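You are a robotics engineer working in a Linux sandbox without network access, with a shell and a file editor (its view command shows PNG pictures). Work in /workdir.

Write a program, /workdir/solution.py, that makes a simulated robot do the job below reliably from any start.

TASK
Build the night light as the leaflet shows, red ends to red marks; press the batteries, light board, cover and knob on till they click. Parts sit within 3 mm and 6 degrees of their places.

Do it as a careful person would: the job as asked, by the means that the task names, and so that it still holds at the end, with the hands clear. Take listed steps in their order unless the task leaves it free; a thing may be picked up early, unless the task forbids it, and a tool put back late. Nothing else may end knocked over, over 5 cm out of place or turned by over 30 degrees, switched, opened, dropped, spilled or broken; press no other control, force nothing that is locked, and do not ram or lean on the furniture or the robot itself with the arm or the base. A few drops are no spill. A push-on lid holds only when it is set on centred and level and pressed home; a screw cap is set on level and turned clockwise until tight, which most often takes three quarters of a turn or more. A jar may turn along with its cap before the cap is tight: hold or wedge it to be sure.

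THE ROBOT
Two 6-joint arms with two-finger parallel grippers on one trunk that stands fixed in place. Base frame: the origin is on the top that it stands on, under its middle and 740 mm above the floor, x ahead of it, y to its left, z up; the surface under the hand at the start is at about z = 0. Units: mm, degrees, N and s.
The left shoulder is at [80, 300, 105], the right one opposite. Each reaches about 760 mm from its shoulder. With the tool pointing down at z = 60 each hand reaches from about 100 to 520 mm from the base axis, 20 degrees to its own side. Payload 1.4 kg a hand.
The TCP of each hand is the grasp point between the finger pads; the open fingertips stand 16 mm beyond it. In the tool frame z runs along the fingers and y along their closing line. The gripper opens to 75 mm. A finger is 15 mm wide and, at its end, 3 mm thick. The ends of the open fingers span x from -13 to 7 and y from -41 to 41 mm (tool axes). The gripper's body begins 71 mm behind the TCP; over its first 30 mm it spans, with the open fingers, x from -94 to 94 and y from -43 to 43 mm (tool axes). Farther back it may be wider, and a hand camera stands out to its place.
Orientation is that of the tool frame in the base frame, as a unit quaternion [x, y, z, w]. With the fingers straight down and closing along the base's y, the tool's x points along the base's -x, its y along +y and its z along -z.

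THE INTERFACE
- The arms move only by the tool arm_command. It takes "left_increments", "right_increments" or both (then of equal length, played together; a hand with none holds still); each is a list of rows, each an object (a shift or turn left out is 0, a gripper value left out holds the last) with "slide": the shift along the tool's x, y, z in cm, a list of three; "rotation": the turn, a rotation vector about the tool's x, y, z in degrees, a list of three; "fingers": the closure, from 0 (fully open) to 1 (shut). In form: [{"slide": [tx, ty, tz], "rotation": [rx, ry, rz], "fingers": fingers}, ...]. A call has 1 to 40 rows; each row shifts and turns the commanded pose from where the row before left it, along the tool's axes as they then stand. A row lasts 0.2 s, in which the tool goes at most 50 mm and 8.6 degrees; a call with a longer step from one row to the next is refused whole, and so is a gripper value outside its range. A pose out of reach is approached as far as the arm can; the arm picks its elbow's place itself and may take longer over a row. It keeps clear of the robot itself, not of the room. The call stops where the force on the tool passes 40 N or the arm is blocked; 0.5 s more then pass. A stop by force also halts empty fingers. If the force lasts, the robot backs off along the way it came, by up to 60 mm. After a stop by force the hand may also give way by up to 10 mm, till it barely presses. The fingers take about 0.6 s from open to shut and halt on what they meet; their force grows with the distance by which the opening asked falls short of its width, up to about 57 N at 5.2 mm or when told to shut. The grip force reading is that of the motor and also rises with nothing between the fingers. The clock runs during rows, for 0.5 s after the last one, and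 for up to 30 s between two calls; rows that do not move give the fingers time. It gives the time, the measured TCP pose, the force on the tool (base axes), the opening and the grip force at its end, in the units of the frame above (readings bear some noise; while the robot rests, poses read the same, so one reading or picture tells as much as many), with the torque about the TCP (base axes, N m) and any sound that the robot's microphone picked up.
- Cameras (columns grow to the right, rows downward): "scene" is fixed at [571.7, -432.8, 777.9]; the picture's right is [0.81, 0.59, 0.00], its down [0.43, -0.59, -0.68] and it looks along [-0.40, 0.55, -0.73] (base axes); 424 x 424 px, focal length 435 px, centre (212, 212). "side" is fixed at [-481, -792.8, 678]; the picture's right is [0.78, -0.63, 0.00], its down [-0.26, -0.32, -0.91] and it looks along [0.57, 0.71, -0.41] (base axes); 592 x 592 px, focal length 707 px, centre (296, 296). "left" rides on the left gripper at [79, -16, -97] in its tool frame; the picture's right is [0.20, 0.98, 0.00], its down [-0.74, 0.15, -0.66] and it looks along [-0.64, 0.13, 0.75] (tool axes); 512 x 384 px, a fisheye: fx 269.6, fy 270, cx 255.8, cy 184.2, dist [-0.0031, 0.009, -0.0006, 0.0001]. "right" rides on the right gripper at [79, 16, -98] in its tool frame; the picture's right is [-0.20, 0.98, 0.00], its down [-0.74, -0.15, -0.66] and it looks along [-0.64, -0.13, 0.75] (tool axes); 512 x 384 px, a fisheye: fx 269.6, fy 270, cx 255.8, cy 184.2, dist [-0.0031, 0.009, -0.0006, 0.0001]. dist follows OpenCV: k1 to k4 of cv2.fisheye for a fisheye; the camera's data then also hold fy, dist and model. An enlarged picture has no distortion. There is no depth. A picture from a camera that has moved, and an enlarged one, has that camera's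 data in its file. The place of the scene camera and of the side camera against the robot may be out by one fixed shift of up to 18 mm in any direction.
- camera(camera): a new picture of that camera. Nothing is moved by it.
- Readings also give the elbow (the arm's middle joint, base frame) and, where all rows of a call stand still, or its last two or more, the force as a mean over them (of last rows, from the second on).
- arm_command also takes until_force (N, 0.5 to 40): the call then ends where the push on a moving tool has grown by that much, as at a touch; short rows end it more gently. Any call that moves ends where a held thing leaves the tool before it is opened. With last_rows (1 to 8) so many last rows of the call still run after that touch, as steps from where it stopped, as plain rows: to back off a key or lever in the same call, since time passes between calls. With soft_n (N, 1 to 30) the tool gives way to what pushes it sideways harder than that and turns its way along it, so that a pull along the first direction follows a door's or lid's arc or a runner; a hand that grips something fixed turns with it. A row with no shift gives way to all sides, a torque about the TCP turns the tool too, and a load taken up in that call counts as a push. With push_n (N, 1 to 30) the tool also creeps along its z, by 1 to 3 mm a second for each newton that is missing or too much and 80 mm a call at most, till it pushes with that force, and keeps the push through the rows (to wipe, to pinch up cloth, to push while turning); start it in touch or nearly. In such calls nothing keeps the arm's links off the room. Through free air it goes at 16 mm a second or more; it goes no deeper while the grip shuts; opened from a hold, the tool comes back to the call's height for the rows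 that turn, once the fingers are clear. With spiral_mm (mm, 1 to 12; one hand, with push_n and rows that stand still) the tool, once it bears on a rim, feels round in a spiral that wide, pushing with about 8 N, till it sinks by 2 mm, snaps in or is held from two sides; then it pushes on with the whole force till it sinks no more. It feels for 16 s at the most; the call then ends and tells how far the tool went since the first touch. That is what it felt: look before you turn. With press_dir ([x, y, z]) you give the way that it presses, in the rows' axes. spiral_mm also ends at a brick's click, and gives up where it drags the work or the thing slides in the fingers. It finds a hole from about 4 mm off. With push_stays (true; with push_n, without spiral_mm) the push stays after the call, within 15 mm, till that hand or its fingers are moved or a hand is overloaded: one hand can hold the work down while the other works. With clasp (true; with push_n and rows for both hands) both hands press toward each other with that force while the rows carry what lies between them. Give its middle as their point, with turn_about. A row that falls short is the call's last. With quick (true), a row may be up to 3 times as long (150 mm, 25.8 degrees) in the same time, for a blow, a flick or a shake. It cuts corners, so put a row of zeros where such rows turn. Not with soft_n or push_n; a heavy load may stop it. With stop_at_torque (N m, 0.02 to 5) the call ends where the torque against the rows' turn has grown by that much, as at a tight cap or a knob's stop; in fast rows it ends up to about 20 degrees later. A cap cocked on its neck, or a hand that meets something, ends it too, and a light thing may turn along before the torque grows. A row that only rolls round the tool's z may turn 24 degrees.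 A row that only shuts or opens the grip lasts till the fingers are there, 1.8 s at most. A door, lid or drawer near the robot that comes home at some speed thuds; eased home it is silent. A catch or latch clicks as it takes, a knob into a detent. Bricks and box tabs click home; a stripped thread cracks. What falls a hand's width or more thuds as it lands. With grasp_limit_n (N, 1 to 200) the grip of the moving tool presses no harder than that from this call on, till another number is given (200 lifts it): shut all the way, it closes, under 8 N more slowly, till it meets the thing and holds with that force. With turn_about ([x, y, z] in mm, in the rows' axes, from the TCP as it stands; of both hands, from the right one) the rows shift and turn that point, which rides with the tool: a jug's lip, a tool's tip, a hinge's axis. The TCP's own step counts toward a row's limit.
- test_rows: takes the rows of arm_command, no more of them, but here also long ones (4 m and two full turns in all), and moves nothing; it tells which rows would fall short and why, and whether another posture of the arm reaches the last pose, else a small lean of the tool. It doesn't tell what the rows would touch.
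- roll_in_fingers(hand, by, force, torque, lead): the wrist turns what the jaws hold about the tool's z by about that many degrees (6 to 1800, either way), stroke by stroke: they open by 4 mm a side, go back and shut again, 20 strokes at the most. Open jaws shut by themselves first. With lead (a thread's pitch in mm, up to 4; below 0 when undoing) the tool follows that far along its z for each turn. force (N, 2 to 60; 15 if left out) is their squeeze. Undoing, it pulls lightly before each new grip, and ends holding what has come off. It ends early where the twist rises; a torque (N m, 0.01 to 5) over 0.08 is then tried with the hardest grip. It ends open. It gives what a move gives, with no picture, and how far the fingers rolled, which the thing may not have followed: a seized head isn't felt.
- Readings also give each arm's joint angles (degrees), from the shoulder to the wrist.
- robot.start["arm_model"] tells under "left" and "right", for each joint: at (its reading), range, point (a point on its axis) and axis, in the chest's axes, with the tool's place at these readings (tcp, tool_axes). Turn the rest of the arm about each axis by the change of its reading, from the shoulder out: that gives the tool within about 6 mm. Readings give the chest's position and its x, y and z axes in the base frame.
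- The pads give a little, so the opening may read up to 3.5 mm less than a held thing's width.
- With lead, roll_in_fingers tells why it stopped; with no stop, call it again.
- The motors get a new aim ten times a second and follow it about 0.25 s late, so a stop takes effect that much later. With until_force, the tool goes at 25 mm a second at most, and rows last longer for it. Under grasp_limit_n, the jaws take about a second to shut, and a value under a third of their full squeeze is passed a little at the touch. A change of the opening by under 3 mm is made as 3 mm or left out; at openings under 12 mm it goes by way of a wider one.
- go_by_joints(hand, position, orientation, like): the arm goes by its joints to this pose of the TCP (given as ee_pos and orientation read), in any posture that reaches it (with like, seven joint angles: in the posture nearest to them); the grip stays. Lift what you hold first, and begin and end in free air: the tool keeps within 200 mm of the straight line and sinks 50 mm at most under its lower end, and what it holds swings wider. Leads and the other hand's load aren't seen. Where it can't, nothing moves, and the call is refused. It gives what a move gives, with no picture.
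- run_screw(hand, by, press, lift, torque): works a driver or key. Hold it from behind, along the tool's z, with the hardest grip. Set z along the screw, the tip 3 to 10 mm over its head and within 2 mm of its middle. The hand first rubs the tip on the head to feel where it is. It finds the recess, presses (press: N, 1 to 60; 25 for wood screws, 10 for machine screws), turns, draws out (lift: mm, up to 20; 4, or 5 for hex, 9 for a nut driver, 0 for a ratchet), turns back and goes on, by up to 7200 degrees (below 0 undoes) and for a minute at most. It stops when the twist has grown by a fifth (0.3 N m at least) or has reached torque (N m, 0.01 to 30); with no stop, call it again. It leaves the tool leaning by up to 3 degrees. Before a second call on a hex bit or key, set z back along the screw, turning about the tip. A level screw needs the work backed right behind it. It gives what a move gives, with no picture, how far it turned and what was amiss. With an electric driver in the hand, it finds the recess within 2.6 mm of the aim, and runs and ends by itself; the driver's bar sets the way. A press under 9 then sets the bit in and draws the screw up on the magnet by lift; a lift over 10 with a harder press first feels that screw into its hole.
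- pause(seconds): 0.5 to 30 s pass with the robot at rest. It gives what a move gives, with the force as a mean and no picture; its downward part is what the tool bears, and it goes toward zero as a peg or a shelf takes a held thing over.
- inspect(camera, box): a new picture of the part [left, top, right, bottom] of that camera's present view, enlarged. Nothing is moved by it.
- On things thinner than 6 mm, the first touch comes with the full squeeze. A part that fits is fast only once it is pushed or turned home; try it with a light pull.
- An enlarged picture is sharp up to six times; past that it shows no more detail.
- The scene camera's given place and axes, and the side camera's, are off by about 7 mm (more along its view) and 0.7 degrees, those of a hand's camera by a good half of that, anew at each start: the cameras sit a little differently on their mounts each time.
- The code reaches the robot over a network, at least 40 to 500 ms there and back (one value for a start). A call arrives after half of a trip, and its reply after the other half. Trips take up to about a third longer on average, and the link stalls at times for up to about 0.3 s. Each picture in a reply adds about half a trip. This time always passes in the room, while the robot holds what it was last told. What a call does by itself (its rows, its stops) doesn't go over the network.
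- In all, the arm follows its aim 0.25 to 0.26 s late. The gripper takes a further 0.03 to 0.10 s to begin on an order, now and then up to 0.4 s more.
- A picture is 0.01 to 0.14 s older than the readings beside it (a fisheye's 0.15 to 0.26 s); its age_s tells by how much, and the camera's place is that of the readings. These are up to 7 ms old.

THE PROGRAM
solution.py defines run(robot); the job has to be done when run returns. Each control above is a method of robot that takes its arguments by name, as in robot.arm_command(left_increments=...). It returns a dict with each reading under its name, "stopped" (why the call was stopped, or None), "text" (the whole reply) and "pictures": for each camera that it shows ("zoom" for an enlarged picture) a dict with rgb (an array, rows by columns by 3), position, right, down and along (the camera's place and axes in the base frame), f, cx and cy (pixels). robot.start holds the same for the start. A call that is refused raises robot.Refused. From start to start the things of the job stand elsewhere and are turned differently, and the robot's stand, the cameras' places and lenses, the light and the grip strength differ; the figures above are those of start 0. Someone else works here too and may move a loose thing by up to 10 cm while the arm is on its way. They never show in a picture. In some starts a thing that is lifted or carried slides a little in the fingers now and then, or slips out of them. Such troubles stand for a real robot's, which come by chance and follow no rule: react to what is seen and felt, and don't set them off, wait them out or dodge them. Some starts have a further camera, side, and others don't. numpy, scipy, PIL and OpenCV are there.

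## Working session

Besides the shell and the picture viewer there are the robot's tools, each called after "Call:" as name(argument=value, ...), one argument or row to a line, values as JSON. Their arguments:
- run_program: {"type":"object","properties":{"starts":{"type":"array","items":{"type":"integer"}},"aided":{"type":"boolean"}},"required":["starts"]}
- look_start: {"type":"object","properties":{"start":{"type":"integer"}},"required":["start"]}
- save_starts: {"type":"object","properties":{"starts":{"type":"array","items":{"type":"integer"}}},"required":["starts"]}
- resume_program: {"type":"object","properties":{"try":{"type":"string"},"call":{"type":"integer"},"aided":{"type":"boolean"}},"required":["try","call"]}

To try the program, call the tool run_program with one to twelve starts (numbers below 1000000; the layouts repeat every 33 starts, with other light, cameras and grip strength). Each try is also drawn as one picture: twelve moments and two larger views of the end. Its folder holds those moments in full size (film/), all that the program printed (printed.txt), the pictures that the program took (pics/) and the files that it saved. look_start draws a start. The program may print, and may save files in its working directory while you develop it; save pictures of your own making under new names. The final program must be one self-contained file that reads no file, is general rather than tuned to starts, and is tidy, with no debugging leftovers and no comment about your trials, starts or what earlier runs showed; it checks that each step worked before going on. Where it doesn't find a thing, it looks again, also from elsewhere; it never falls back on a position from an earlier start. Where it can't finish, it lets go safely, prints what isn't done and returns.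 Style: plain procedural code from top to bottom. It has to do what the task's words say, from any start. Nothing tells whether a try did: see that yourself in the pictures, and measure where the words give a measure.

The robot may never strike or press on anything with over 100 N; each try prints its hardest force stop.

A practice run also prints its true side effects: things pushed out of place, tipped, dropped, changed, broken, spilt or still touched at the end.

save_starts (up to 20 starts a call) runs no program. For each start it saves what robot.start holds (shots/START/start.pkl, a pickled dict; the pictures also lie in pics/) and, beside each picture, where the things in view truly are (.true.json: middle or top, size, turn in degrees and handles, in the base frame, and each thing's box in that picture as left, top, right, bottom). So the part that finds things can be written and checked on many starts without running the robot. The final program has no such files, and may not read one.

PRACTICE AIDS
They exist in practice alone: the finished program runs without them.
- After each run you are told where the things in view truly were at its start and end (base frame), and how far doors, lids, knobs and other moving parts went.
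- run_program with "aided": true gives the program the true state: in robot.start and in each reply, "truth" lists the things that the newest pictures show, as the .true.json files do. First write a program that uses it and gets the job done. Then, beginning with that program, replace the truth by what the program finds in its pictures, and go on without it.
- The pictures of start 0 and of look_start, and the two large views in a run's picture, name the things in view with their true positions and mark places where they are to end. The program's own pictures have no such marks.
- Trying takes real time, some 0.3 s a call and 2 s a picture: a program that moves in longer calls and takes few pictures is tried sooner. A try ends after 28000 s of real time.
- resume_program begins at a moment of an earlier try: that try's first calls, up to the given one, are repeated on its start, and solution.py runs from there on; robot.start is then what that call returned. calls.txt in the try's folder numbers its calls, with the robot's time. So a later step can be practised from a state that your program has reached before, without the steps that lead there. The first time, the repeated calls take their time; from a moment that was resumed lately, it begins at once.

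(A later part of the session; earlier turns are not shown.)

```bash
cd /workdir && cat lib/70_handling.py lib/90_run.py
```

```text
# ---------------------------------------------------------------- handling the parts

# How far over its seat a part first meets what it goes onto, and how far over it it rests until it is pressed.
RIM = {**{name: 13 for name in BATTERIES}, "board": 4, "cover": 17, "knob": 12, **{name: 13.5 for name in PANELS}}
REST = {**{name: 5 for name in BATTERIES}, "board": 2, "cover": 1.5, "knob": 2, **{name: 0 for name in PANELS}}
ASIDES = ((0, 0), (0, 0), (0, 1.3), (0, -1.3), (1.5, 0.7), (-1.5, -0.7))


def ways_in(name):
    """The ways by which a part can come down: poses against its place, and the force with which it bears at each.

    Of a panel's tab one corner goes in first and is drawn to the slot's end, so that the other cannot miss."""
    if name not in PANELS:
        return [(shift(z=(RIM[name] + 2.5, REST[name] - 3)), None)]
    x, z, tilt, sideways, down = np.array([(-6, 21, 6, 0, 0), (-6, 11.5, 6, 0, 0), (0.5, 11, 6, 0, 0.1), (0.5, 11, 6, 0.8, 0.3),
                                           (0.5, 6.5, 2, 0.8, 0.4), (0, -1, 0, 0, 1.5)]).T
    ways = [(shift(way * x, 0, z) @ turn(Y, way * tilt), np.c_[way * sideways, 0 * x, -down]) for way in (1, -1)]
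    return ways + [(shift(z=(16.5, 6.5, -1)), np.outer((0, 0.4, 1.5), -UP))]


def joints_for(job, hand, tool):
    return true_joints(arm_errors(job, hand), tool, hand)


def go(job, hand, tool, opening=None):
    """Travel to a true pose of the tool."""
    q = joints_for(job, hand, tool)
    if joint_room(q) < 0 or not (park(job, OTHER[hand]) and travel(job, hand, q, opening)):
        raise Setback("the " + hand + " hand found no way")


def look_again(job, hand, name):
    """Look for a thing from elsewhere. If it is not there, it counts as lost."""
    anchor = anchor_of(job, name)[0]
    if not look_at(job, hand, anchor, 230, camera_pose(job, hand)[:3, 3]):
        lose(job, anchor)
        raise Setback("the " + anchor + " is not where it was")


def approach(job, hand, name, hover, opening=None):
    """Bring the hand to the pose that hover() gives, and look at the thing from there."""
    go(job, hand, hover(), opening)
    if not observe(job, hand, name):
        look_again(job, hand, name)
        go(job, hand, hover(), opening)
    miss = gap(tool_pose(job, hand), hover())
    if length(miss[:3]) > 12 or length(miss[3:]) > 8:
        raise Setback("the " + name + " has moved")
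    if length(miss[:3]) > 4:
        glide(job, hand, hover())
        observe(job, hand, name)


def unsure(job, hand, name, tool):
    """Whether a thing's place against the hand is known too roughly to go near it."""
    _, slopes = predict(job, hand, name, job["state"], joints_for(job, hand, tool))
    return np.trace((slopes @ job["doubt"] @ slopes.T)[:3, :3]) > 6 ** 2


def grasp(job, name, pick):
    """Bring the fingers round a part and shut them on it."""
    hand, grip, anchor = pick["hand"], pick["grip"], anchor_of(job, name)[0]
    arm, opening = job["arms"][hand], min(75, grip["width"] + PLAY["take"] + 2)

    def tool_at(out):
        return shift(*out * pick["out"] + pick["lift"] * UP) @ thing_pose(job, name) @ pick["turn"] @ grip["tool"]

    arm["tried"].append(tool_at(0))
    if unsure(job, hand, anchor, tool_at(0)):
        park(job, OTHER[hand])
        look_again(job, hand, anchor)
    approach(job, hand, anchor, lambda: tool_at(RISE[name]), opening)
    if joint_room(joints_for(job, hand, tool_at(0))) < 0:
        raise Setback("the " + name + " is out of this hand's reach")
    glide(job, hand, tool_at(0), 6)
    settle(job, hand, tool_at(0), 1.2, tries=3)
    if length(gap(tool_pose(job, hand), tool_at(0))[:3]) < 4:
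        set_fingers(job, hand, 0)
    SAY(job, 'closed', name, arm["opening"], gap(tool_pose(job, hand), tool_at(0)))
    if not max(grip["width"] - 4, 2) < arm["opening"] < grip["width"] + 2:
        set_fingers(job, hand, opening)
        glide(job, hand, tool_at(RISE[name]), 6)
        lose(job, name)
        raise Setback("the fingers missed the " + name)
    arm.update(holds=name, width=grip["width"], meant=inv(grip["tool"]), fits=grip["fits"], attempts=3 * pick["direct"])
    arm["grip"] = between_pads(inv(tool_pose(job, hand)) @ thing_pose(job, name) @ pick["turn"], arm["meant"])


def take(job, name):
    """Grasp a part where it lies and lift it."""
    pick = best_pick(job, name, thing_pose(job, name), rate_place(job, name))
    SAY(job, '=====', name, pick["hand"], 'score %.0f' % pick["score"], pick["direct"], 'out', pick["grip"]["out"], 'pitch %.0f' % np.degrees(np.arccos(-pick["grip"]["tool"][:3, 2] @ pick["grip"]["out"])))
    KEEP(job, 'pick ' + name)
    if pick["score"] < UNFIT / 2:
        raise Trouble("no hand can take the " + name)
    grasp(job, name, pick)
    forget(job, name)
    glide(job, pick["hand"], shift(z=RISE[name]) @ tool_pose(job, pick["hand"]), 6)
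    observe_held(job, pick["hand"])


def release(job, hand, way=UP):
    """Take the load off the part, open the fingers and draw them away."""
    arm = job["arms"][hand]
    glide(job, hand, tool_pose(job, hand), 2, free=False)
    away = shift(*np.outer(way, np.arange(0, RISE[arm["holds"]] + 11, 5.0))) @ tool_pose(job, hand)
    arm["holds"] = None
    set_fingers(job, hand, min(75, max(13, arm["width"] + 8)))
    glide(job, hand, away[max(np.flatnonzero(joint_room(joints_for(job, hand, away)) > 0), default=-3)], 8)


def lay_down(job, hand):
    """Lay the held part on the table, where it can be taken in a better way. It goes down by steps, to feel what may be there."""
    arm = job["arms"][hand]
    name, (T, like) = arm["holds"], choose_halt(job, hand)
    if T is None:
        raise Setback("there is no spot to lay down the " + name)
    SAY(job, 'halt', name, T[:3, 3])

    def tool_at(height):
        return shift(z=height) @ T @ like @ inv(arm["grip"])

    heights = np.arange(55, 0, -10)
    heights = heights[(heights < RISE[name]) | (joint_room(joints_for(job, hand, tool_at(heights))) > 1)]
    go(job, hand, tool_at(heights[0]))
    observe_held(job, hand)
    for height in heights:
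        glide(job, hand, tool_at(height), 5, free=height == heights[0])
        if height_over(job, hand, T) > height + 5:
            glide(job, hand, tool_at(heights[0]), 5, free=False)
            for other in job["anchors"].keys() & MARKS.keys():
                confirm(job, hand, other)
            raise Setback("something lies where the " + name + " was to go")
    glide(job, hand, tool_at(-3), 2, free=False)
    release(job, hand)
    expect(job, name, T, lying_doubt(name, 3, 4))
    observe(job, hand, name)


def hand_over(job, giver):
    """Pass the held panel to the other hand."""
    arm, taker = job["arms"][giver], OTHER[giver]
    name, (joints, pick) = arm["holds"], choose_meeting(job, giver)
    if joints is None or not (park(job, taker) and travel(job, giver, joints)):
        raise Setback("the hands found no place to meet")
    SAY(job, '===== handover', name, taker, 'score %.0f' % pick["score"], pick["direct"], 'out', pick["grip"]["out"])
    observe_held(job, giver)
    expect(job, name, held_pose(job, giver), spread(5, 2))
    try:
        grasp(job, name, pick)
        release(job, giver, -tool_pose(job, giver)[:3, 2])
    finally:
        keeper = giver if arm["holds"] else taker
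        expect(job, name, held_pose(job, keeper), spread(5, 2))
        park(job, OTHER[keeper])
        forget(job, name)
    observe_held(job, taker)


def press(job, hand):
    """Press the held part down harder and harder, till it clicks."""
    arm = job["arms"][hand]
    start, clicks = arm["aim"], job["clicks"]
    for force in range(6, 37, 5):
        aim = start + yielding(job, hand, np.array([0, 0, -force]), arm["grip"][:3, 3])
        if send(job, hand, np.vstack([np.linspace(arm["aim"], aim, 5)[1:]] + [aim] * 3)) or job["clicks"] > clicks:
            break
    SAY(job, '  pressed', force, job["clicks"] > clicks)
    send(job, hand, np.linspace(arm["aim"], start, 6)[1:])


def look_past_cover(job, hand, hover):
    """The cover hides the base below it, so look at the base from either side first."""
    room, balls = surroundings(job, hand, parked=True), arm_balls(job, hand)
    sides = joints_for(job, hand, shift(z=10) @ hover @ shift(y=(105, -105)))
    sides = sides[(joint_room(sides) > 2) & (clearance(job, hand, sides, balls, room) > 8)]
    park(job, OTHER[hand])
    if not any([travel(job, hand, q) and observe(job, hand, "base") for q in sides]):
        look_again(job, hand, "base")


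def height_over(job, hand, seat):
    return (inv(seat) @ held_pose(job, hand))[2, 3]


def push_on(job, hand, seat, steps):
    """Lower the held part to its seat and press it home. Tells whether it clicked; if not, it is lifted off again."""
    arm, clicks = job["arms"][hand], job["clicks"]
    name = arm["holds"]
    glide(job, hand, seat @ steps[-1] @ inv(arm["grip"]), 2, free=False)
    SAY(job, 'down', name, gap(seat, held_pose(job, hand)), arm["force"])
    if height_over(job, hand, seat) < REST[name] + 3 and job["clicks"] <= clicks:
        press(job, hand)
    if job["clicks"] <= clicks:
        low = tool_pose(job, hand)
        glide(job, hand, shift(z=max(RIM[name] + 4 - height_over(job, hand, seat), 4)) @ low, 3, free=False)
        if job["clicks"] > clicks:
            glide(job, hand, low, 2, free=False)
    return job["clicks"] > clicks


def slot_in(job, hand, seat, steps, forces):
    """Lower the held panel into its slot, rocking it where it catches. Tells whether it is in; if not, it is lifted off again."""
    arm = job["arms"][hand]
    name, tab = arm["holds"], arm["grip"][:3, 3]
    rocking = [yielding(job, hand, seat[:3, :3] @ (0, across, -1.2), tab) for across in np.repeat((0, 0.5, -0.5, 1, -1, 0), 2)]
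    for step, force in zip(steps[1:], forces[1:]):
        goal = shift(z=min(height_over(job, hand, seat) - step[2, 3], 0)) @ seat @ step @ inv(arm["grip"])
        glide(job, hand, goal, 2, free=False, bias=yielding(job, hand, seat[:3, :3] @ force, tab))
        SAY(job, 'down', name, gap(seat, held_pose(job, hand))[:3], arm["force"])
        if height_over(job, hand, seat) > step[2, 3] + 2.8:
            send(job, hand, arm["aim"] + rocking)
            SAY(job, ' rocked', name, gap(seat, held_pose(job, hand))[:3], arm["force"])
        if height_over(job, hand, seat) > step[2, 3] + 3.5:
            break
    if height_over(job, hand, seat) < 7:
        return True
    glide(job, hand, shift(z=max(RIM[name] + 6 - height_over(job, hand, seat), 5)) @ tool_pose(job, hand), 3, free=False)
    return False


def insert(job, hand, holder, place):
    """Bring the held part to a place on the holder. Tells whether it sits there; then the hand has let go of it."""
    arm = job["arms"][hand]
    name, (score, like) = arm["holds"], rate_held(job, hand, thing_pose(job, holder) @ place, "fit")
    if score < UNFIT / 2:
        return False

    def tool_at(offset):
        return thing_pose(job, holder) @ place @ offset @ like @ inv(arm["grip"])

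    def merit(steps):
        q = joints_for(job, hand, tool_at(steps))
        free = clearance(job, hand, q, hand_balls(hand, arm["opening"])[30:], surroundings(job, hand))
        return min(joint_room(q).min(), free.min(), 8) + 2 * (len(steps) > 3) * (joint_room(q).min() > 0)

    hover = shift(z=RISE[name])
    arm["tried"].append(tool_at(np.eye(4)))
    if unsure(job, hand, holder, tool_at(hover)):
        park(job, OTHER[hand])
        look_again(job, hand, holder)
    if name == "cover":
        look_past_cover(job, hand, tool_at(hover))
        go(job, hand, tool_at(hover))
    else:
        approach(job, hand, holder, lambda: tool_at(hover))
    ways, tried = ways_in(name), np.zeros(3)
    for aside in ASIDES:
        observe_held(job, hand)
        k = np.argmax([merit(steps) - 1.5 * count for (steps, _), count in zip(ways, tried)])
        steps, forces = shift(*aside) @ ways[k][0], ways[k][1]
        tried[k] += 1
        if joint_room(joints_for(job, hand, tool_at(steps))).min() < -1:
            break
        glide(job, hand, tool_at(steps[0]), 5)
        if name != "cover":
            observe(job, hand, holder)
        settle(job, hand, tool_at(steps[0]), 0.6, arm["grip"][:3, 3])
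        SAY(job, 'try', name, holder, aside, k)
        seat = thing_pose(job, holder) @ place
        if slot_in(job, hand, seat, steps @ like, forces) if name in PANELS else push_on(job, hand, seat, steps @ like):
            release(job, hand)
            job["fitted"][name] = holder, place @ like if name in PANELS else place
            loosen(job, holder, 0.5, 0.4)
            return True
        loosen(job, holder, 0.7, 0.5)
    glide(job, hand, shift(z=RISE[name] - RIM[name]) @ tool_pose(job, hand), 5)
    return False


def regrip(job, hand):
    """Get out of a grip that does not serve: by way of the table, the rack or the other hand."""
    arm = job["arms"][hand]
    name, arm["attempts"] = arm["holds"], 0
    if name not in PANELS:
        lay_down(job, hand)
        return
    if arm["fits"] and "rack" in job["anchors"]:
        pick = best_pick(job, name, thing_pose(job, "rack") @ RACKED[name][1], rate_place(job, name))
        if pick["direct"] and insert(job, hand, *RACKED[name]):
            return
    hand_over(job, hand)


def let_go(job, hand):
    """Put down what the hand holds: on a free spot or in the rack, else gently on whatever is right below."""
    arm = job["arms"][hand]
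    name = arm["holds"]
    try:
        if name not in PANELS and PLACES[name][0] in thing_poses(job):
            lay_down(job, hand)
        elif name in PANELS and arm["fits"] and "rack" in job["anchors"]:
            insert(job, hand, *RACKED[name])
    except Setback as setback:
        print("While putting down:", setback)
    if arm["holds"]:
        lowest = apply(held_pose(job, hand), MODELS[name]["points"])[:, 2].min()
        glide(job, hand, shift(z=-lowest) @ tool_pose(job, hand), 4, free=False, until_force=8)
        release(job, hand)


def join_lamp(job):
    """With the cover on, the lamp is known by the cover."""
    T, down = thing_pose(job, "cover"), inv(PLACES["cover"][1])
    inside_parts = {name: ("cover", down @ place) for name, (holder, place) in job["fitted"].items() if holder == "base"}
    del job["anchors"]["base"]
    job["fitted"].update(inside_parts, base=("cover", down))
    expect(job, "cover", T, spread((4, 4, 0.5), (0.3, 0.3, 2)))


def find_lost(job):
    """Search again for whatever has gone missing and is still needed."""
    held = [arm["holds"] for arm in job["arms"].values()]
    holders = [holder for holder, _ in (*job["fitted"].values(), *job["goals"].values())]
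    needless = ["rest"] if "rack" in holders else ["rest", "rack"]
    for name in MODELS:
        if name not in (*job["anchors"], *job["fitted"], *held, *needless) and not search(job, [name], job["last seen"].get(name)):
            raise Trouble("the " + name + " was not found")


def confirm(job, hand, name):
    """See that a part is at its place, if need be from elsewhere."""
    if not (observe(job, hand, name) or any(look_at(job, hand, name, 230, camera_pose(job, hand)[:3, 3]) for _ in range(3))):
        lose(job, name)
        raise Setback("the " + name + " is not seen at its place")


def fit_part(job, name):
    """Bring a part to its place, with a change of grip where one does not serve for both ends."""
    for arm in job["arms"].values():
        arm["tried"] = []
    for _ in range(24):
        try:
            find_lost(job)
            if at_place(job, name):
                return
            hand = next((hand for hand, arm in job["arms"].items() if arm["holds"]), None)
            if hand is None:
                take(job, name)
                continue
            job["arms"][hand]["attempts"] -= 1
            if job["arms"][hand]["attempts"] >= 0 and insert(job, hand, *job["goals"][name]):
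                if name == "cover":
                    join_lamp(job)
                confirm(job, hand, name)
            else:
                regrip(job, hand)
        except (Setback, job["robot"].Refused) as setback:
            print("Trying again:", setback)
            SAY(job, 'SETBACK', setback)
    raise Trouble("the " + name + " could not be fitted")


def panel_amiss(job):
    """Look over the finished lamp. Gives a panel that no longer sits right, or None."""
    hand = nearer_hand(thing_pose(job, "cover"))
    park(job, OTHER[hand])
    look_at(job, hand, "cover", 280)
    for name in PANELS:
        try:
            confirm(job, hand, name)
        except Setback as setback:
            print("Trying again:", setback)
            return name
    return None


def make_room(job, name):
    """Put the panels behind this one back into the rack, so that the fingers can get at it."""
    for other in list(PANELS)[:list(PANELS).index(name):-1]:
        job["goals"][other] = RACKED[other]
        fit_part(job, other)
        job["goals"][other] = PLACES[other]


# ---------------------------------------------------------------- the job

def begin(robot):
    """All that the program knows and keeps up to date."""
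    job = {"robot": robot, "random": np.random.default_rng(0), "clicks": 0, "last seen": {}, "anchors": {},
           "fitted": dict(RACKED), "goals": dict(PLACES),
           "state": np.zeros(44 + 6 * len(MODELS)), "doubt": np.diag(np.r_[ARM_SPREAD, ARM_SPREAD, np.zeros(6 * len(MODELS))] ** 2),
           "arms": {hand: {"holds": None, "tried": [], "looked from": np.zeros(6)} for hand in SIDE}}
    take_readings(job, robot.start)
    for hand, arm in job["arms"].items():
        lens = prepare(robot.start["pictures"].get(hand) or robot.camera(camera=hand)["pictures"][hand])
        arm.update(aim=arm["q"], droop=np.zeros(6), lens=lens, tone=lens["tone"], mount=inv(arm["read"]) @ lens["camera"])
    job["known ground"] = np.array([T[:2, 3] for hand, arm in job["arms"].items()
                                    for T in (FOOT[hand], FOOT[hand] @ shift(-70, -30 * SIDE[hand]), arm["read"])])
    return job


def raise_hand(job, hand):
    """Up and back, where nothing on the table can be met."""
    arm = job["arms"][hand]
    q = arm["q"]
    outward = turn(Z, q[0]) @ turn(Y, -15) @ turn(Z, -q[0])
    lifted = shift(z=70) @ pose(outward[:3, :3] @ arm["read"][:3, :3], arm["read"][:3, 3])
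    if glide(job, hand, lifted, 20.0) or not swing(job, hand, [np.r_[q[0], PARKED[hand][1:5], q[5]]]):
        raise Trouble("the " + hand + " arm is blocked")


def run(robot):
    job = begin(robot)
    try:
        for hand in SIDE:
            raise_hand(job, hand)
            if not find_mount(job, hand) and park(job, hand):
                find_mount(job, hand)
        survey(job)
        KEEP(job, 'surveyed')
        for name in PLACES:
            fit_part(job, name)
        for _ in range(2):
            amiss = panel_amiss(job)
            if amiss is None:
                break
            make_room(job, amiss)
            for name in PANELS:
                fit_part(job, name)
    except (Trouble, robot.Refused) as trouble:
        print("Stopped:", trouble)
    for hand, arm in job["arms"].items():
        try:
            if arm["holds"]:
                let_go(job, hand)
            park(job, hand)
        except (Setback, robot.Refused) as setback:
            print("While clearing up:", setback)
    left = [name for name in PLACES if anchor_of(job, name)[0] != anchor_of(job, "base")[0]]
    print("Not fitted: " + ", ".join(left) if left else "The night light is built.")
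```

```bash
cd /workdir && cat lib/58_search.py lib/57_looking.py
```

```text
# ---------------------------------------------------------------- finding things

# What gives a thing away from afar: the colours of a patch, its middle in the thing's frame, and its size.
MARKS = {"base": (("dark",), (0, 0, 16), 32), "cover": (("wood",), (0, 0, 32), 32), "rack": (tuple(PANELS.values()), (0, 0, 45), 32),
         "rest": (("brown",), (0, 0, 3), 20), **{name: (("cell",), (-7, 0, 0), 6) for name in BATTERIES},
         "board": (("red",), (-33, 0, 14), 6), "knob": (("dark",), (0, 0, 10), 7)}
# How a part may lie after a fall.
TUMBLES = {**{name: turn(Y, (0, -25, 25)) for name in BATTERIES}, "board": np.vstack([turn(Y, (0, -25, 25)), turn(X, (-25, 25))]),
           "cover": turn(X, (0, -15, 15)), "knob": turn(X, (0, 90))}
GROUND = box(np.arange(-160, 801, 40), np.arange(-840, 841, 40), (0,))
FROM_FOOT = {hand: length(GROUND[:, :2] - FOOT[hand][:2, 3]) for hand in SIDE}


def mask_known(job, hand, pic, without=()):
    """Mark the pixels that show the robot or a known thing, so that nothing is sought there."""
    camera, arm = camera_pose(job, hand), job["arms"][hand]
    uv = np.stack(np.meshgrid(*(np.arange(0, n, 4) + 1.5 for n in pic["size"])), -1)
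    directions = rays(pic, uv).reshape(-1, 3)
    scene = [pic["hand"]] + [(BULK[name], inv(camera) @ T) for name, T in thing_poses(job).items() if name not in without]
    scene += [(PLATE, inv(camera) @ FOOT[h] @ shift(z=-105)) for h in SIDE]
    scene += [(BULK[arm["holds"]], inv(arm["mount"]) @ arm["grip"])] if arm["holds"] else []
    hidden = colours_along(scene, directions)[1] >= 0
    upper, outer = body_balls(job, hand, arm["q"], np.zeros((0, 4)))
    balls = np.vstack([robot_balls(job, hand), upper, outer[2:]])
    centres = apply(inv(camera), balls[:, :3])
    hidden |= (directions @ centres.T > np.sqrt(np.maximum(np.sum(centres ** 2, 1) - (0.85 * balls[:, 3]) ** 2, 0))).any(1)
    hidden |= directions[:, 2] < 0.55
    hidden = cv2.dilate(hidden.reshape(uv.shape[:2]).astype(np.float32), np.ones((3, 3)))
    pic["open"] = 1 - cv2.resize(hidden, pic["rgb"].shape[1::-1], interpolation=cv2.INTER_NEAREST)


def overview(job, hand):
    pic = prepare(job["robot"].camera(camera=hand)["pictures"][hand], job["arms"][hand]["tone"])
    pic["hand"] = model_of(hand_solids(job["arms"][hand]["opening"])), inv(job["arms"][hand]["mount"])
    return pic


def marks_in(job, hand, pic, name):
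    """Where the picture shows something like a thing's mark, were the thing standing on the table; clearest first."""
    (colours, middle, size), camera = MARKS[name], camera_pose(job, hand)
    cell = max(2.5, size / 4)
    x, y = np.meshgrid(np.arange(-180, 820, cell), np.arange(-860, 860, cell))
    points = np.stack([x, y, 0 * x + height_of(job, name) + middle[2]], -1)
    uv = project(pic, apply(inv(camera), points))
    seen = inside(pic, uv) * sample(pic["open"], uv)
    like = seen * sample(sum(colour_map(pic, NAMES.index(colour), 1) for colour in colours), uv)
    near, far = (cv2.GaussianBlur(like, (0, 0), k * size / cell) / (cv2.GaussianBlur(seen, (0, 0), k * size / cell) + 0.1) for k in (1, 2.5))
    clear = (near - far) * (length(points - camera[:3, 3]) < 800)
    peaks = (clear == cv2.dilate(clear, np.ones((7, 7)))) & (clear > 0.06)
    return points[peaks][np.argsort(-clear[peaks])]


def match_marks(job, hand, pic, name, points, turns):
    """Try a thing, turned in these ways, with its mark at each point: the best score and the poses in order, best point first."""
    (_, middle, size), camera = MARKS[name], camera_pose(job, hand)
    model, others, matched = whole(job, name), in_sight(job, hand, pic, [name]), []
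    turns = turns @ shift(*-np.array(middle))
    for point in points:
        reach = (4 + 0.6 * size) * pic["f"] / length(point - camera[:3, 3])
        scores, poses = zip(*(match_colours(pic, model, T, others, reach) for T in inv(camera) @ shift(*point) @ turns))
        lines = apply(np.array(poses), [middle])[:, 0] @ camera[:3, :3].T
        places = camera[:3, 3] + lines * (point[2] - camera[2, 3]) / lines[:, 2:]
        matched.append((max(scores), (shift(*places.T) @ turns)[np.argsort(scores)[::-1]]))
    return sorted(matched, key=lambda match: -match[0])


def height_of(job, name):
    """How high the origin of a loose thing's frame is over the table."""
    return 7.4 if name in BATTERIES else PLACES[name][1][2, 3] if name == "cover" and "base" in job["fitted"] else 0.0


def lying_doubt(name, mm, degrees, fallen=False):
    """Covariance of a thing that has fallen anyhow, or else lies on the table; even there a battery's end may be propped up."""
    if fallen:
        return spread(mm, (0.2 if name in BATTERIES else degrees, degrees, 0.1 if name == "knob" else degrees))
    if name in BATTERIES:
        return spread((mm, mm, 1.2), (0.2, 3, degrees))
    return spread((mm, mm, 0.3), (0.25, 0.25, 0.1 if name == "knob" else degrees))


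def make_out(job, hand, name, guesses, fallen=False):
    """Take a closer look at what may be a thing at one of these poses. Tells whether it is; then it is known from now on."""
    model, back = whole(job, name), inv(camera_pose(job, hand))
    pic = zoom(job, hand, apply(back @ guesses[0], model["points"]), 14)
    others, fits = in_sight(job, hand, pic, [name]), []
    corners = apply(back @ guesses[0], BULK[name]["points"])
    hidden = colours_along(others, corners / length(corners)[:, None])[0] < length(corners) - 30
    if np.mean(inside(pic, project(pic, corners)) & ~hidden) < (0.5 if name in PANELS else 0.8):
        return False
    for guess in guesses:
        expect(job, name, guess, lying_doubt(name, 8, 6, fallen))
        T, slopes = predict(job, hand, name, job["state"])
        fit = fit_near(pic, model, T, slopes @ job["doubt"] @ slopes.T, others)
        fits.append({**fit, "match": match_colours(pic, model, fit["pose"], others, 2)[0], "guess": guess})
    fit = max(fits, key=lambda fit: fit["share"] * fit["match"])
    expect(job, name, fit["guess"], lying_doubt(name, 60, 30, fallen))
    found = sighted(fit) and fit["share"] > 0.7 and fit["match"] > 0.2 and believe(job, hand, name, fit)
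    TRACE(job, "found %.2f %s" % (fit["match"], found), model, pic, back @ fit["guess"], fit, others, name)
    if found:
        job["known ground"] = np.vstack([job["known ground"], thing_pose(job, name)[:2, 3]])
    else:
        forget(job, name)
    return found


def spot_panel(job, hand, pic, name):
    """Poses, however tilted, at which a picture seems to show a fallen panel: one set, best first, or none."""
    camera, random, corners = camera_pose(job, hand), job["random"], BULK[name]["points"]
    mask_known(job, hand, pic, [other for other in MODELS if other != "leaflet"])
    grid = np.stack(np.meshgrid(*(np.arange(0, n, 4) for n in pic["size"])), -1)
    depth = colours_along(in_sight(job, hand, pic, [name]), rays(pic, grid).reshape(-1, 3))[0]
    depth = np.minimum(depth, 2000).reshape(grid.shape[:2]).astype(np.float32)
    evidence = (2 * colour_map(pic, NAMES.index(PANELS[name]), 1) - 1) * pic["open"]
    face = box(np.arange(-56, 57, 8), (0,), np.arange(3, 128, 8))
    face = face[(face[:, 2] < panel_top(name, face[:, 0])) & ((face[:, 2] > TAB) | (np.abs(face[:, 0]) < 30))]

    def scores(poses):
        P = apply(inv(camera) @ poses, face)
        uv, far, lowest = project(pic, P), length(P), apply(poses, corners)[..., 2].min(1)
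        facing = np.abs(np.sum(P * (poses[:, None, :3, 1] @ camera[:3, :3]), -1)) / far + 0.05
        shown = inside(pic, uv) & (sample(depth, uv / 4) > far - 6)
        agreement = np.mean(shown * sample(evidence, uv) * facing * (300 / far) ** 2, 1)
        return agreement * ramp(lowest, -25, -3) * ramp(lowest, 300, 0)

    weights, count = np.maximum(sample(cv2.blur(evidence, (5, 5)), grid), 0).ravel().astype(float) ** 3, 4000
    if weights.sum() < 4:
        return []
    tilts = np.where(random.random(count) < 0.3, 90, random.uniform(0, 90, count))
    poses = turn(Z, random.uniform(-180, 180, count)) @ turn(X, tilts) @ turn(Y, random.uniform(-180, 180, count) * random.integers(0, 2, count))
    poses = poses @ shift(*-face[random.integers(len(face), size=count)].T)
    heights = random.choice((0, 0, 6, 19, 42), count) - apply(poses, corners)[..., 2].min(1)
    directions = rays(pic, grid.reshape(-1, 2)[random.choice(len(weights), count, p=weights / weights.sum())]) @ camera[:3, :3].T
    poses = shift(*(camera[:3, 3] + directions * ((heights - camera[2, 3]) / np.minimum(directions[:, 2], -0.05))[:, None]).T) @ poses
    first, middle, found = scores(poses), shift(*face.mean(0)), []
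    for _ in range(4):
        best = poses[np.argsort(-first)[:4]]
        for n in range(12):
            steps = nudge(random.normal(0, 1, (150, 6)) * np.repeat((7, 9), 3) * 0.8 ** n)
            best = np.vstack([best[:1], best[random.integers(len(best), size=150)] @ middle @ steps @ inv(middle)])
            best = best[np.argsort(-scores(best))[:8]]
        found.append((scores(best)[0], best[0]))
        first[np.abs(poses[:, :3, 1] @ poses[first.argmax(), :3, 1]) > 0.9] = -1
    SAY(job, '  panel', name, [(round(float(s), 2), T[:3, 3].round(), T[:3, 1].round(2)) for s, T in found])
    found = [T for score, T in sorted(found, key=lambda match: -match[0]) if score > 0.1]
    return [found] if found else []


def spot_part(job, hand, pic, name):
    """Poses, tilted or on top of something else, at which a picture seems to show a fallen part: a set for each likely spot."""
    mask_known(job, hand, pic, ["base", "cover", "rack", "rest"])
    points = marks_in(job, hand, pic, name)[:12]
    lines = np.linspace(camera_pose(job, hand)[:3, 3], points, 150, axis=1)
    borne = outside(surroundings(job, hand), lines - (height_of(job, name) + MARKS[name][1][2]) * UP) < 3
    perches = [line[np.r_[np.flatnonzero(on), -1][0]] for line, on in zip(lines, borne)]
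    turns = turn(Z, np.arange(0, 360, 30 if name == "knob" else 20))[:, None] @ TUMBLES[name]
    matched = match_marks(job, hand, pic, name, perches, turns.reshape(-1, 4, 4))
    return [poses[:24 if name == "knob" else 8] for score, poses in matched[:2] if score > 0.2]


def see_fallen(job, hand, pic, name):
    """Find a fallen part in a hand's picture, and make sure of its pose from elsewhere."""
    spots = (spot_panel if name in PANELS else spot_part)(job, hand, pic, name)
    if any(make_out(job, hand, name, guesses, True) for guesses in spots):
        if not any(look_at(job, hand, name, 230, camera_pose(job, hand)[:3, 3]) for _ in range(2)):
            forget(job, name)


def see_standing(job, hand, pic, name):
    """Find a thing on the table in a hand's picture. Gives by what factor each spot of the ground has become more likely."""
    mask_known(job, hand, pic, ["rest"])
    local, size = apply(inv(camera_pose(job, hand)), GROUND), 10 + MARKS[name][2]
    uv = project(pic, local)
    shown = inside(pic, uv, size) * sample(cv2.erode(pic["open"], np.ones((size, size))), uv[None])[0]
    factors = 1 - 0.8 * shown * ramp(length(local), 800, 500)
    count, yaws, near_by = (12, [0], [0]) if name == "knob" else (4, np.arange(0, 360, 15), (0, -12, 12, 180, 168, 192))
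    for score, poses in match_marks(job, hand, pic, name, marks_in(job, hand, pic, name)[:count], turn(Z, yaws))[:2]:
        SAY(job, '  mark', name, poses[0][:2, 3], '%.2f' % score)
        if score > 0.2 and make_out(job, hand, name, poses[0] @ turn(Z, near_by)):
            break
        factors *= 1 + MARKS[name][2] / 7 * ramp(score, 0.1, 0.3) * around(poses[0][:3, 3], 60)
    return factors


def see_leaflet(job, hand, pic):
    """Find the leaflet in a hand's picture, or make its place more certain."""
    mask_known(job, hand, pic, ["leaflet"])
    camera = camera_pose(job, hand)
    if "leaflet" in job["anchors"]:
        T, score = refine_leaflet(pic, inv(camera) @ thing_pose(job, "leaflet"), 18.0, 5.0, job["random"])
    else:
        T, score = spot_leaflet(pic, camera, job["random"])
    SAY(job, '  leaflet', hand, '%.2f' % score, (camera @ T)[:3, 3])
    if score < 0.65:
        return False
    if "leaflet" not in job["anchors"]:
        place_leaflet(job, camera @ T)
    return believe(job, hand, "leaflet", {"pose": T, "step": np.zeros(6), "noise": spread(6, 1.5)})


def place_leaflet(job, T):
    expect(job, "leaflet", shift(*T[:2, 3]) @ turn(Z, np.degrees(np.arctan2(T[1, 0], T[0, 0]))), lying_doubt("leaflet", 25, 4))
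    job["known ground"] = np.vstack([job["known ground"], T[:2, 3]])


def find_leaflet(job):
    """Try the fixed cameras for the leaflet."""
    for camera in ("scene", "side"):
        if camera in job["robot"].start["pictures"] and "leaflet" not in job["anchors"]:
            pic = prepare(job["robot"].camera(camera=camera)["pictures"][camera])
            T, score = spot_leaflet(pic, pic["camera"], job["random"])
            SAY(job, '  leaflet', camera, '%.2f' % score, (pic["camera"] @ T)[:3, 3])
            if score > 0.65:
                place_leaflet(job, pic["camera"] @ T)


def around(spot, radius):
    return np.exp(-0.5 * (length(GROUND[:, :2] - spot[:2]) / radius) ** 2)


def likely_ground(job):
    """Weights for where things may lie: within reach, and in front of the leaflet."""
    weights = ramp(np.minimum(*FROM_FOOT.values()), 760, 450) * ramp(GROUND[:, 0], -200, 100)
    if "leaflet" in job["anchors"]:
        leaflet = thing_pose(job, "leaflet")
        x, y, _ = apply(inv(leaflet), GROUND).T
        weights *= (0.03 + around(apply(leaflet, (0, -330, 0)), 280)) * ((np.abs(x) > 220) | (y < -110))
    return weights + 1e-6


def search(job, names, last_seen=None, looks=20):
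    """Look over the table from place after place till the things are found. Tells whether they were."""
    weights = {name: likely_ground(job) * (1 if last_seen is None else 0.003 + around(last_seen, 80)) for name in names}
    for _ in range(looks):
        missing = [name for name in names if name not in job["anchors"]]
        if not missing:
            break
        wanted = sum(weights[name] / weights[name].sum() for name in missing)
        hand = max(SIDE, key=lambda h: wanted @ ramp(FROM_FOOT[h], 750, 300) * job["random"].uniform(0.6, 1))
        park(job, OTHER[hand])
        aimed = choose_view(job, hand, GROUND, wanted, 400 if last_seen is None else 300)
        if aimed is None:
            continue
        renew_left_over(job, hand)
        pic = overview(job, hand)
        for name in missing:
            weights[name] *= 1 - 0.4 * aimed
            if name == "leaflet":
                see_leaflet(job, hand, pic)
            elif name in MARKS:
                weights[name] *= see_standing(job, hand, pic, name)
            if name in PLACES and name in job["last seen"] and name not in job["anchors"]:
                see_fallen(job, hand, pic, name)
    return all(name in job["anchors"] for name in names)


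def look_at(job, hand, name, distance=230, unlike=None):
    """Go where the hand's camera shows a known thing, and observe it."""
    points = MODELS[name]["points"]
    corners = apply(thing_pose(job, name), box(*zip(points.min(0), points.max(0))))
    if choose_view(job, hand, corners, np.ones(8), distance, unlike) is None:
        return False
    if name == "leaflet":
        renew_left_over(job, hand)
        return see_leaflet(job, hand, overview(job, hand))
    return observe(job, hand, name)


def nearer_hand(T):
    return "left" if T[1, 3] > 0 else "right"


def survey(job):
    """Find all the things on the table."""
    find_leaflet(job)
    if not search(job, ["leaflet"]):
        raise Trouble("the leaflet was not found")
    search(job, [name for name in MARKS if name != "rest"])
    search(job, ["rest"], looks=4)
    any(look_at(job, nearer_hand(thing_pose(job, "leaflet")), "leaflet", 450) for _ in range(3))


# ---------------------------------------------------------------- looking with a hand's camera

def zoom(job, hand, points, rim=10.0):
    """An enlarged picture that holds these points of the camera's frame, as far as they are in view."""
    lens = job["arms"][hand]["lens"]
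    uv = project(lens, points)
    low, high = np.clip(uv.min(0) - rim, 0, lens["size"]), np.clip(uv.max(0) + rim, 0, lens["size"])
    side = np.clip(max(high - low), 56, 300)
    corner = np.clip((low + high - side) / 2, 0, lens["size"] - side)
    reply = job["robot"].inspect(camera=hand, box=[int(v) for v in (*corner, *(corner + side))])
    pic = prepare(reply["pictures"]["zoom"], job["arms"][hand]["tone"])
    pic["hand"] = model_of(hand_solids(job["arms"][hand]["opening"])), inv(job["arms"][hand]["mount"])
    return pic


def in_sight(job, hand, pic, but):
    """The shapes that the hand's camera may show, in its frame, save the named ones."""
    arm, back = job["arms"][hand], inv(camera_pose(job, hand))
    things = {name: back @ T for name, T in thing_poses(job).items()}
    if arm["holds"]:
        things[arm["holds"]] = inv(arm["mount"]) @ arm["grip"]
    scene = [pic["hand"]]
    for name, T in things.items():
        uv = project(pic, apply(T, BULK[name]["points"]))
        if name not in but and T[2, 3] > 0 and (uv.max(0) > 0).all() and (uv.min(0) < pic["size"]).all():
            scene.append((MODELS[name], T))
    return scene


def pixel_doubt(pic, model, T, doubt):
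    """By how many pixels the outline may be off."""
    corners = box(*zip(model["points"].min(0), model["points"].max(0)))
    moves = apply(T @ nudge(np.linalg.cholesky(doubt).T), corners)
    return float(np.median(length(length(project(pic, moves) - project(pic, apply(T, corners))).T)))


def fit_near(pic, model, T, doubt, others):
    """Fit a shape that is expected at T."""
    off = pixel_doubt(pic, model, T, doubt)
    wide = doubt * 4 + spread(0.5, 0.3)
    fits = [fit_pose(pic, model, T, wide, others, reaches=(14, 10, 8, 5, 4, 3) if off > 3 else (8, 6, 4, 3))]
    if off > 6 or fits[0]["share"] < 0.7:
        start = match_colours(pic, model, T, others, min(3 * off + 10, 150))[1]
        fits.append(fit_pose(pic, model, start, wide, others, T, (18, 14, 10, 8, 5, 4, 3, 3)))
    return max(fits, key=lambda fit: fit["share"] * fit["count"] ** 0.3)


def sighted(fit):
    return fit["share"] > 0.55 and fit["count"] >= 20


def shape_of(job, name):
    """What a thing is told by, and the names of all that this takes in. Panels throw shadows that look like the cover's slots."""
    if name == "rack":
        return whole(job, name), [part for part in MODELS if anchor_of(job, part)[0] == name]
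    shaded = name == "cover" and any(anchor_of(job, panel)[0] == name for panel in PANELS)
    return PLAIN_COVER if shaded else MODELS[name], [name]


def observe(job, hand, name):
    """Look at a thing where it is expected and take in what is seen. Tells whether it was there, or close by."""
    renew_left_over(job, hand)
    T, slopes = predict(job, hand, name, job["state"])
    doubt = slopes @ job["doubt"] @ slopes.T + play_of(job, name)
    model, parts = shape_of(job, name)
    pic = zoom(job, hand, apply(T, model["points"]), 8 + 2 * pixel_doubt(job["arms"][hand]["lens"], model, T, doubt))
    others = in_sight(job, hand, pic, parts)
    fit = fit_near(pic, model, T, doubt, others)
    seen = sighted(fit) and believe(job, hand, name, fit, 30)
    if sighted(fit) and not seen and name in job["anchors"]:
        SAY(job, '  MOVED?', name, fit["oddness"])
        loosen(job, name, 15, 10)
        seen = believe(job, hand, name, fit)
    TRACE(job, "observe" if seen else "UNSEEN", model, pic, T, fit, others, name)
    return seen


def between_pads(grip, meant):
    """The pose nearest to grip that a thing taken at the pose meant can have: it can only slide and turn on the pads."""
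    return PAD @ nudge(gap(PAD, grip @ inv(meant) @ PAD) * (1, 0, 1, 0, 1, 0)) @ inv(PAD) @ meant


def fit_held(pic, name, grip, mount, others, down):
    """The pose of a thing in the fingers: about as before, unless it is clearly seen to have slid on the pads, most likely down.

    A panel shows edge-on, so its plane is taken from the pads."""
    slopes = gap(grip, PAD @ nudge(0.01 * np.eye(6)) @ inv(PAD) @ grip).T / 0.01
    give, first = (0.15, 0.5) if name in PANELS else (0.8, 3.0)

    def fitted(start, mm, reach, lead):
        doubt = slopes @ spread((mm, give, mm), (1.3 * give, 0.65 * mm, 1.3 * give)) @ slopes.T
        fit = fit_pose(pic, MODELS[name], inv(mount) @ start, doubt, others, reaches=np.geomspace(reach, 3, 6))
        off_plane = abs(gap(PAD, mount @ fit["pose"] @ inv(grip) @ PAD)[Y]) / give
        return {**fit, "merit": lead + fit["share"] * (fit["count"] >= 15) - 0.045 * off_plane}

    fits = [fitted(grip, first, reach, 0.13) for reach in (4, 8, 13)]
    if max(fit["merit"] for fit in fits) < 0.95:
        fits += [fitted(PAD @ shift(*down * mm) @ turn(Y, a) @ inv(PAD) @ grip, 3.0, 13, 0) for mm in (-4, 3, 9) for a in (-5, 0, 5)]
    return max(fits, key=lambda fit: fit["merit"])


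def observe_held(job, hand):
    """See how a thing sits in the fingers."""
    arm = job["arms"][hand]
    name, grip = arm["holds"], between_pads(arm["grip"], arm["meant"])
    pic = zoom(job, hand, apply(inv(arm["mount"]) @ grip, MODELS[name]["points"]), 16)
    others = in_sight(job, hand, pic, [name])
    fit = fit_held(pic, name, grip, arm["mount"], others, -tool_pose(job, hand)[Z, :3] * (1, 0, 1))
    TRACE(job, "held", MODELS[name], pic, inv(arm["mount"]) @ grip, fit, others, name)
    if fit["merit"] > 0.58:
        seen = arm["mount"] @ fit["pose"]
        arm["grip"] = between_pads(seen, arm["meant"]) if name in PANELS else seen


def find_mount(job, hand):
    """Find where the camera truly sits on the hand from the outline of the fingers at three openings."""
    arm = job["arms"][hand]
    T, doubt = inv(arm["mount"]), spread(4.5, 0.4)
    for opening in (45, 15, 75):
        set_fingers(job, hand, opening)
        pic = zoom(job, hand, apply(T, box((-20, 6), (-opening / 2 - 12, opening / 2 + 12), (-35, 16))), 18)
        model, _ = pic["hand"]
        body = [(model_of([(box((-94, 20), (-80, 80), (-92, -50)), "dark")]), T)]
        fit = fit_pose(pic, model, T, doubt, body, reaches=(40, 30, 20, 14, 8, 5, 4, 3))
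        TRACE(job, "mount", model, pic, T, fit, body, "hand")
        if fit["share"] > 0.7:
            T, doubt = fit["pose"], fit["doubt"] + spread(0.1, 0.02)
    arm["mount"] = inv(T)
    return doubt[0, 0] < 1


def view_quality(job, hand, q, points, distance):
    """From 0 to 1: how well the hand's camera shows each point from each of the joint angles q."""
    arm = job["arms"][hand]
    camera = true_frames(arm_errors(job, hand), q, hand)[-1] @ arm["mount"]
    local = apply(inv(camera), points)
    uv, far = project(arm["lens"], local), length(local)
    framed = ramp(uv[..., 1], 8, 30) * ramp(uv[..., 1], 165, 140) * ramp(np.abs(uv[..., 0] - 256), 235, 190)
    if arm["holds"]:
        grid = np.stack(np.meshgrid(*(np.arange(0, n, 8) for n in arm["lens"]["size"])), -1)
        met = cast_rays(BULK[arm["holds"]], inv(arm["mount"]) @ arm["grip"], rays(arm["lens"], grid).reshape(-1, 3))[1]
        framed *= sample((met < 0).reshape(grid.shape[:2]).astype(np.float32), uv / 8)
    steep = ramp((camera[:, 2, 3:] - points[:, 2]) / far, 0.35, 0.7)
    return framed * steep / (1 + ((far - distance) / distance) ** 2 * np.where(far > distance, 2.0, 4.0))


def choose_view(job, hand, points, weights, distance, unlike=None):
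    """Go where the hand's camera shows most of the weighted points. Gives how well it shows each, or None."""
    arm, random = job["arms"][hand], job["random"]
    count = 5000
    targets = points[random.choice(len(points), count, p=weights / weights.sum())]
    aims = turn(Z, random.uniform(-180, 180, count)) @ turn(X, random.uniform(0, 55, count)) @ turn(Z, random.uniform(-180, 180, count))
    cameras = shift(*targets.T) @ aims @ DOWN @ shift(z=-distance * random.uniform(0.7, 1.8, count)) @ turn(X, -21)
    q = np.vstack([true_joints(arm_errors(job, hand), cameras @ inv(arm["mount"]), hand),
                   random.uniform((-110, -55, 40, 20, -35, -100), (110, 45, 140, 84, 35, 100), (count, 6))])
    q = q[joint_room(q) > 4]
    score = view_quality(job, hand, q, targets[:150], distance).mean(1) / (1 + length((q - arm["q"]) * JOINT_TRAVEL) / 1500)
    if unlike is not None:
        eyes = (frames(q, hand)[-1] @ arm["mount"])[:, :3, 3]
        score *= ramp(length(eyes - unlike), 40, 140)
    room, balls = surroundings(job, hand), arm_balls(job, hand)
    order, tries = np.argsort(-score)[:min(1500, np.count_nonzero(score))], 0
    for some in np.split(order, range(100, len(order), 100)):
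        for k in some[clearance(job, hand, q[some], balls, room) > 25][:2]:
            if travel(job, hand, q[k]):
                return view_quality(job, hand, q[k][None], points, distance)[0]
            tries += 1
        if tries > 4:
            break
    return None
```

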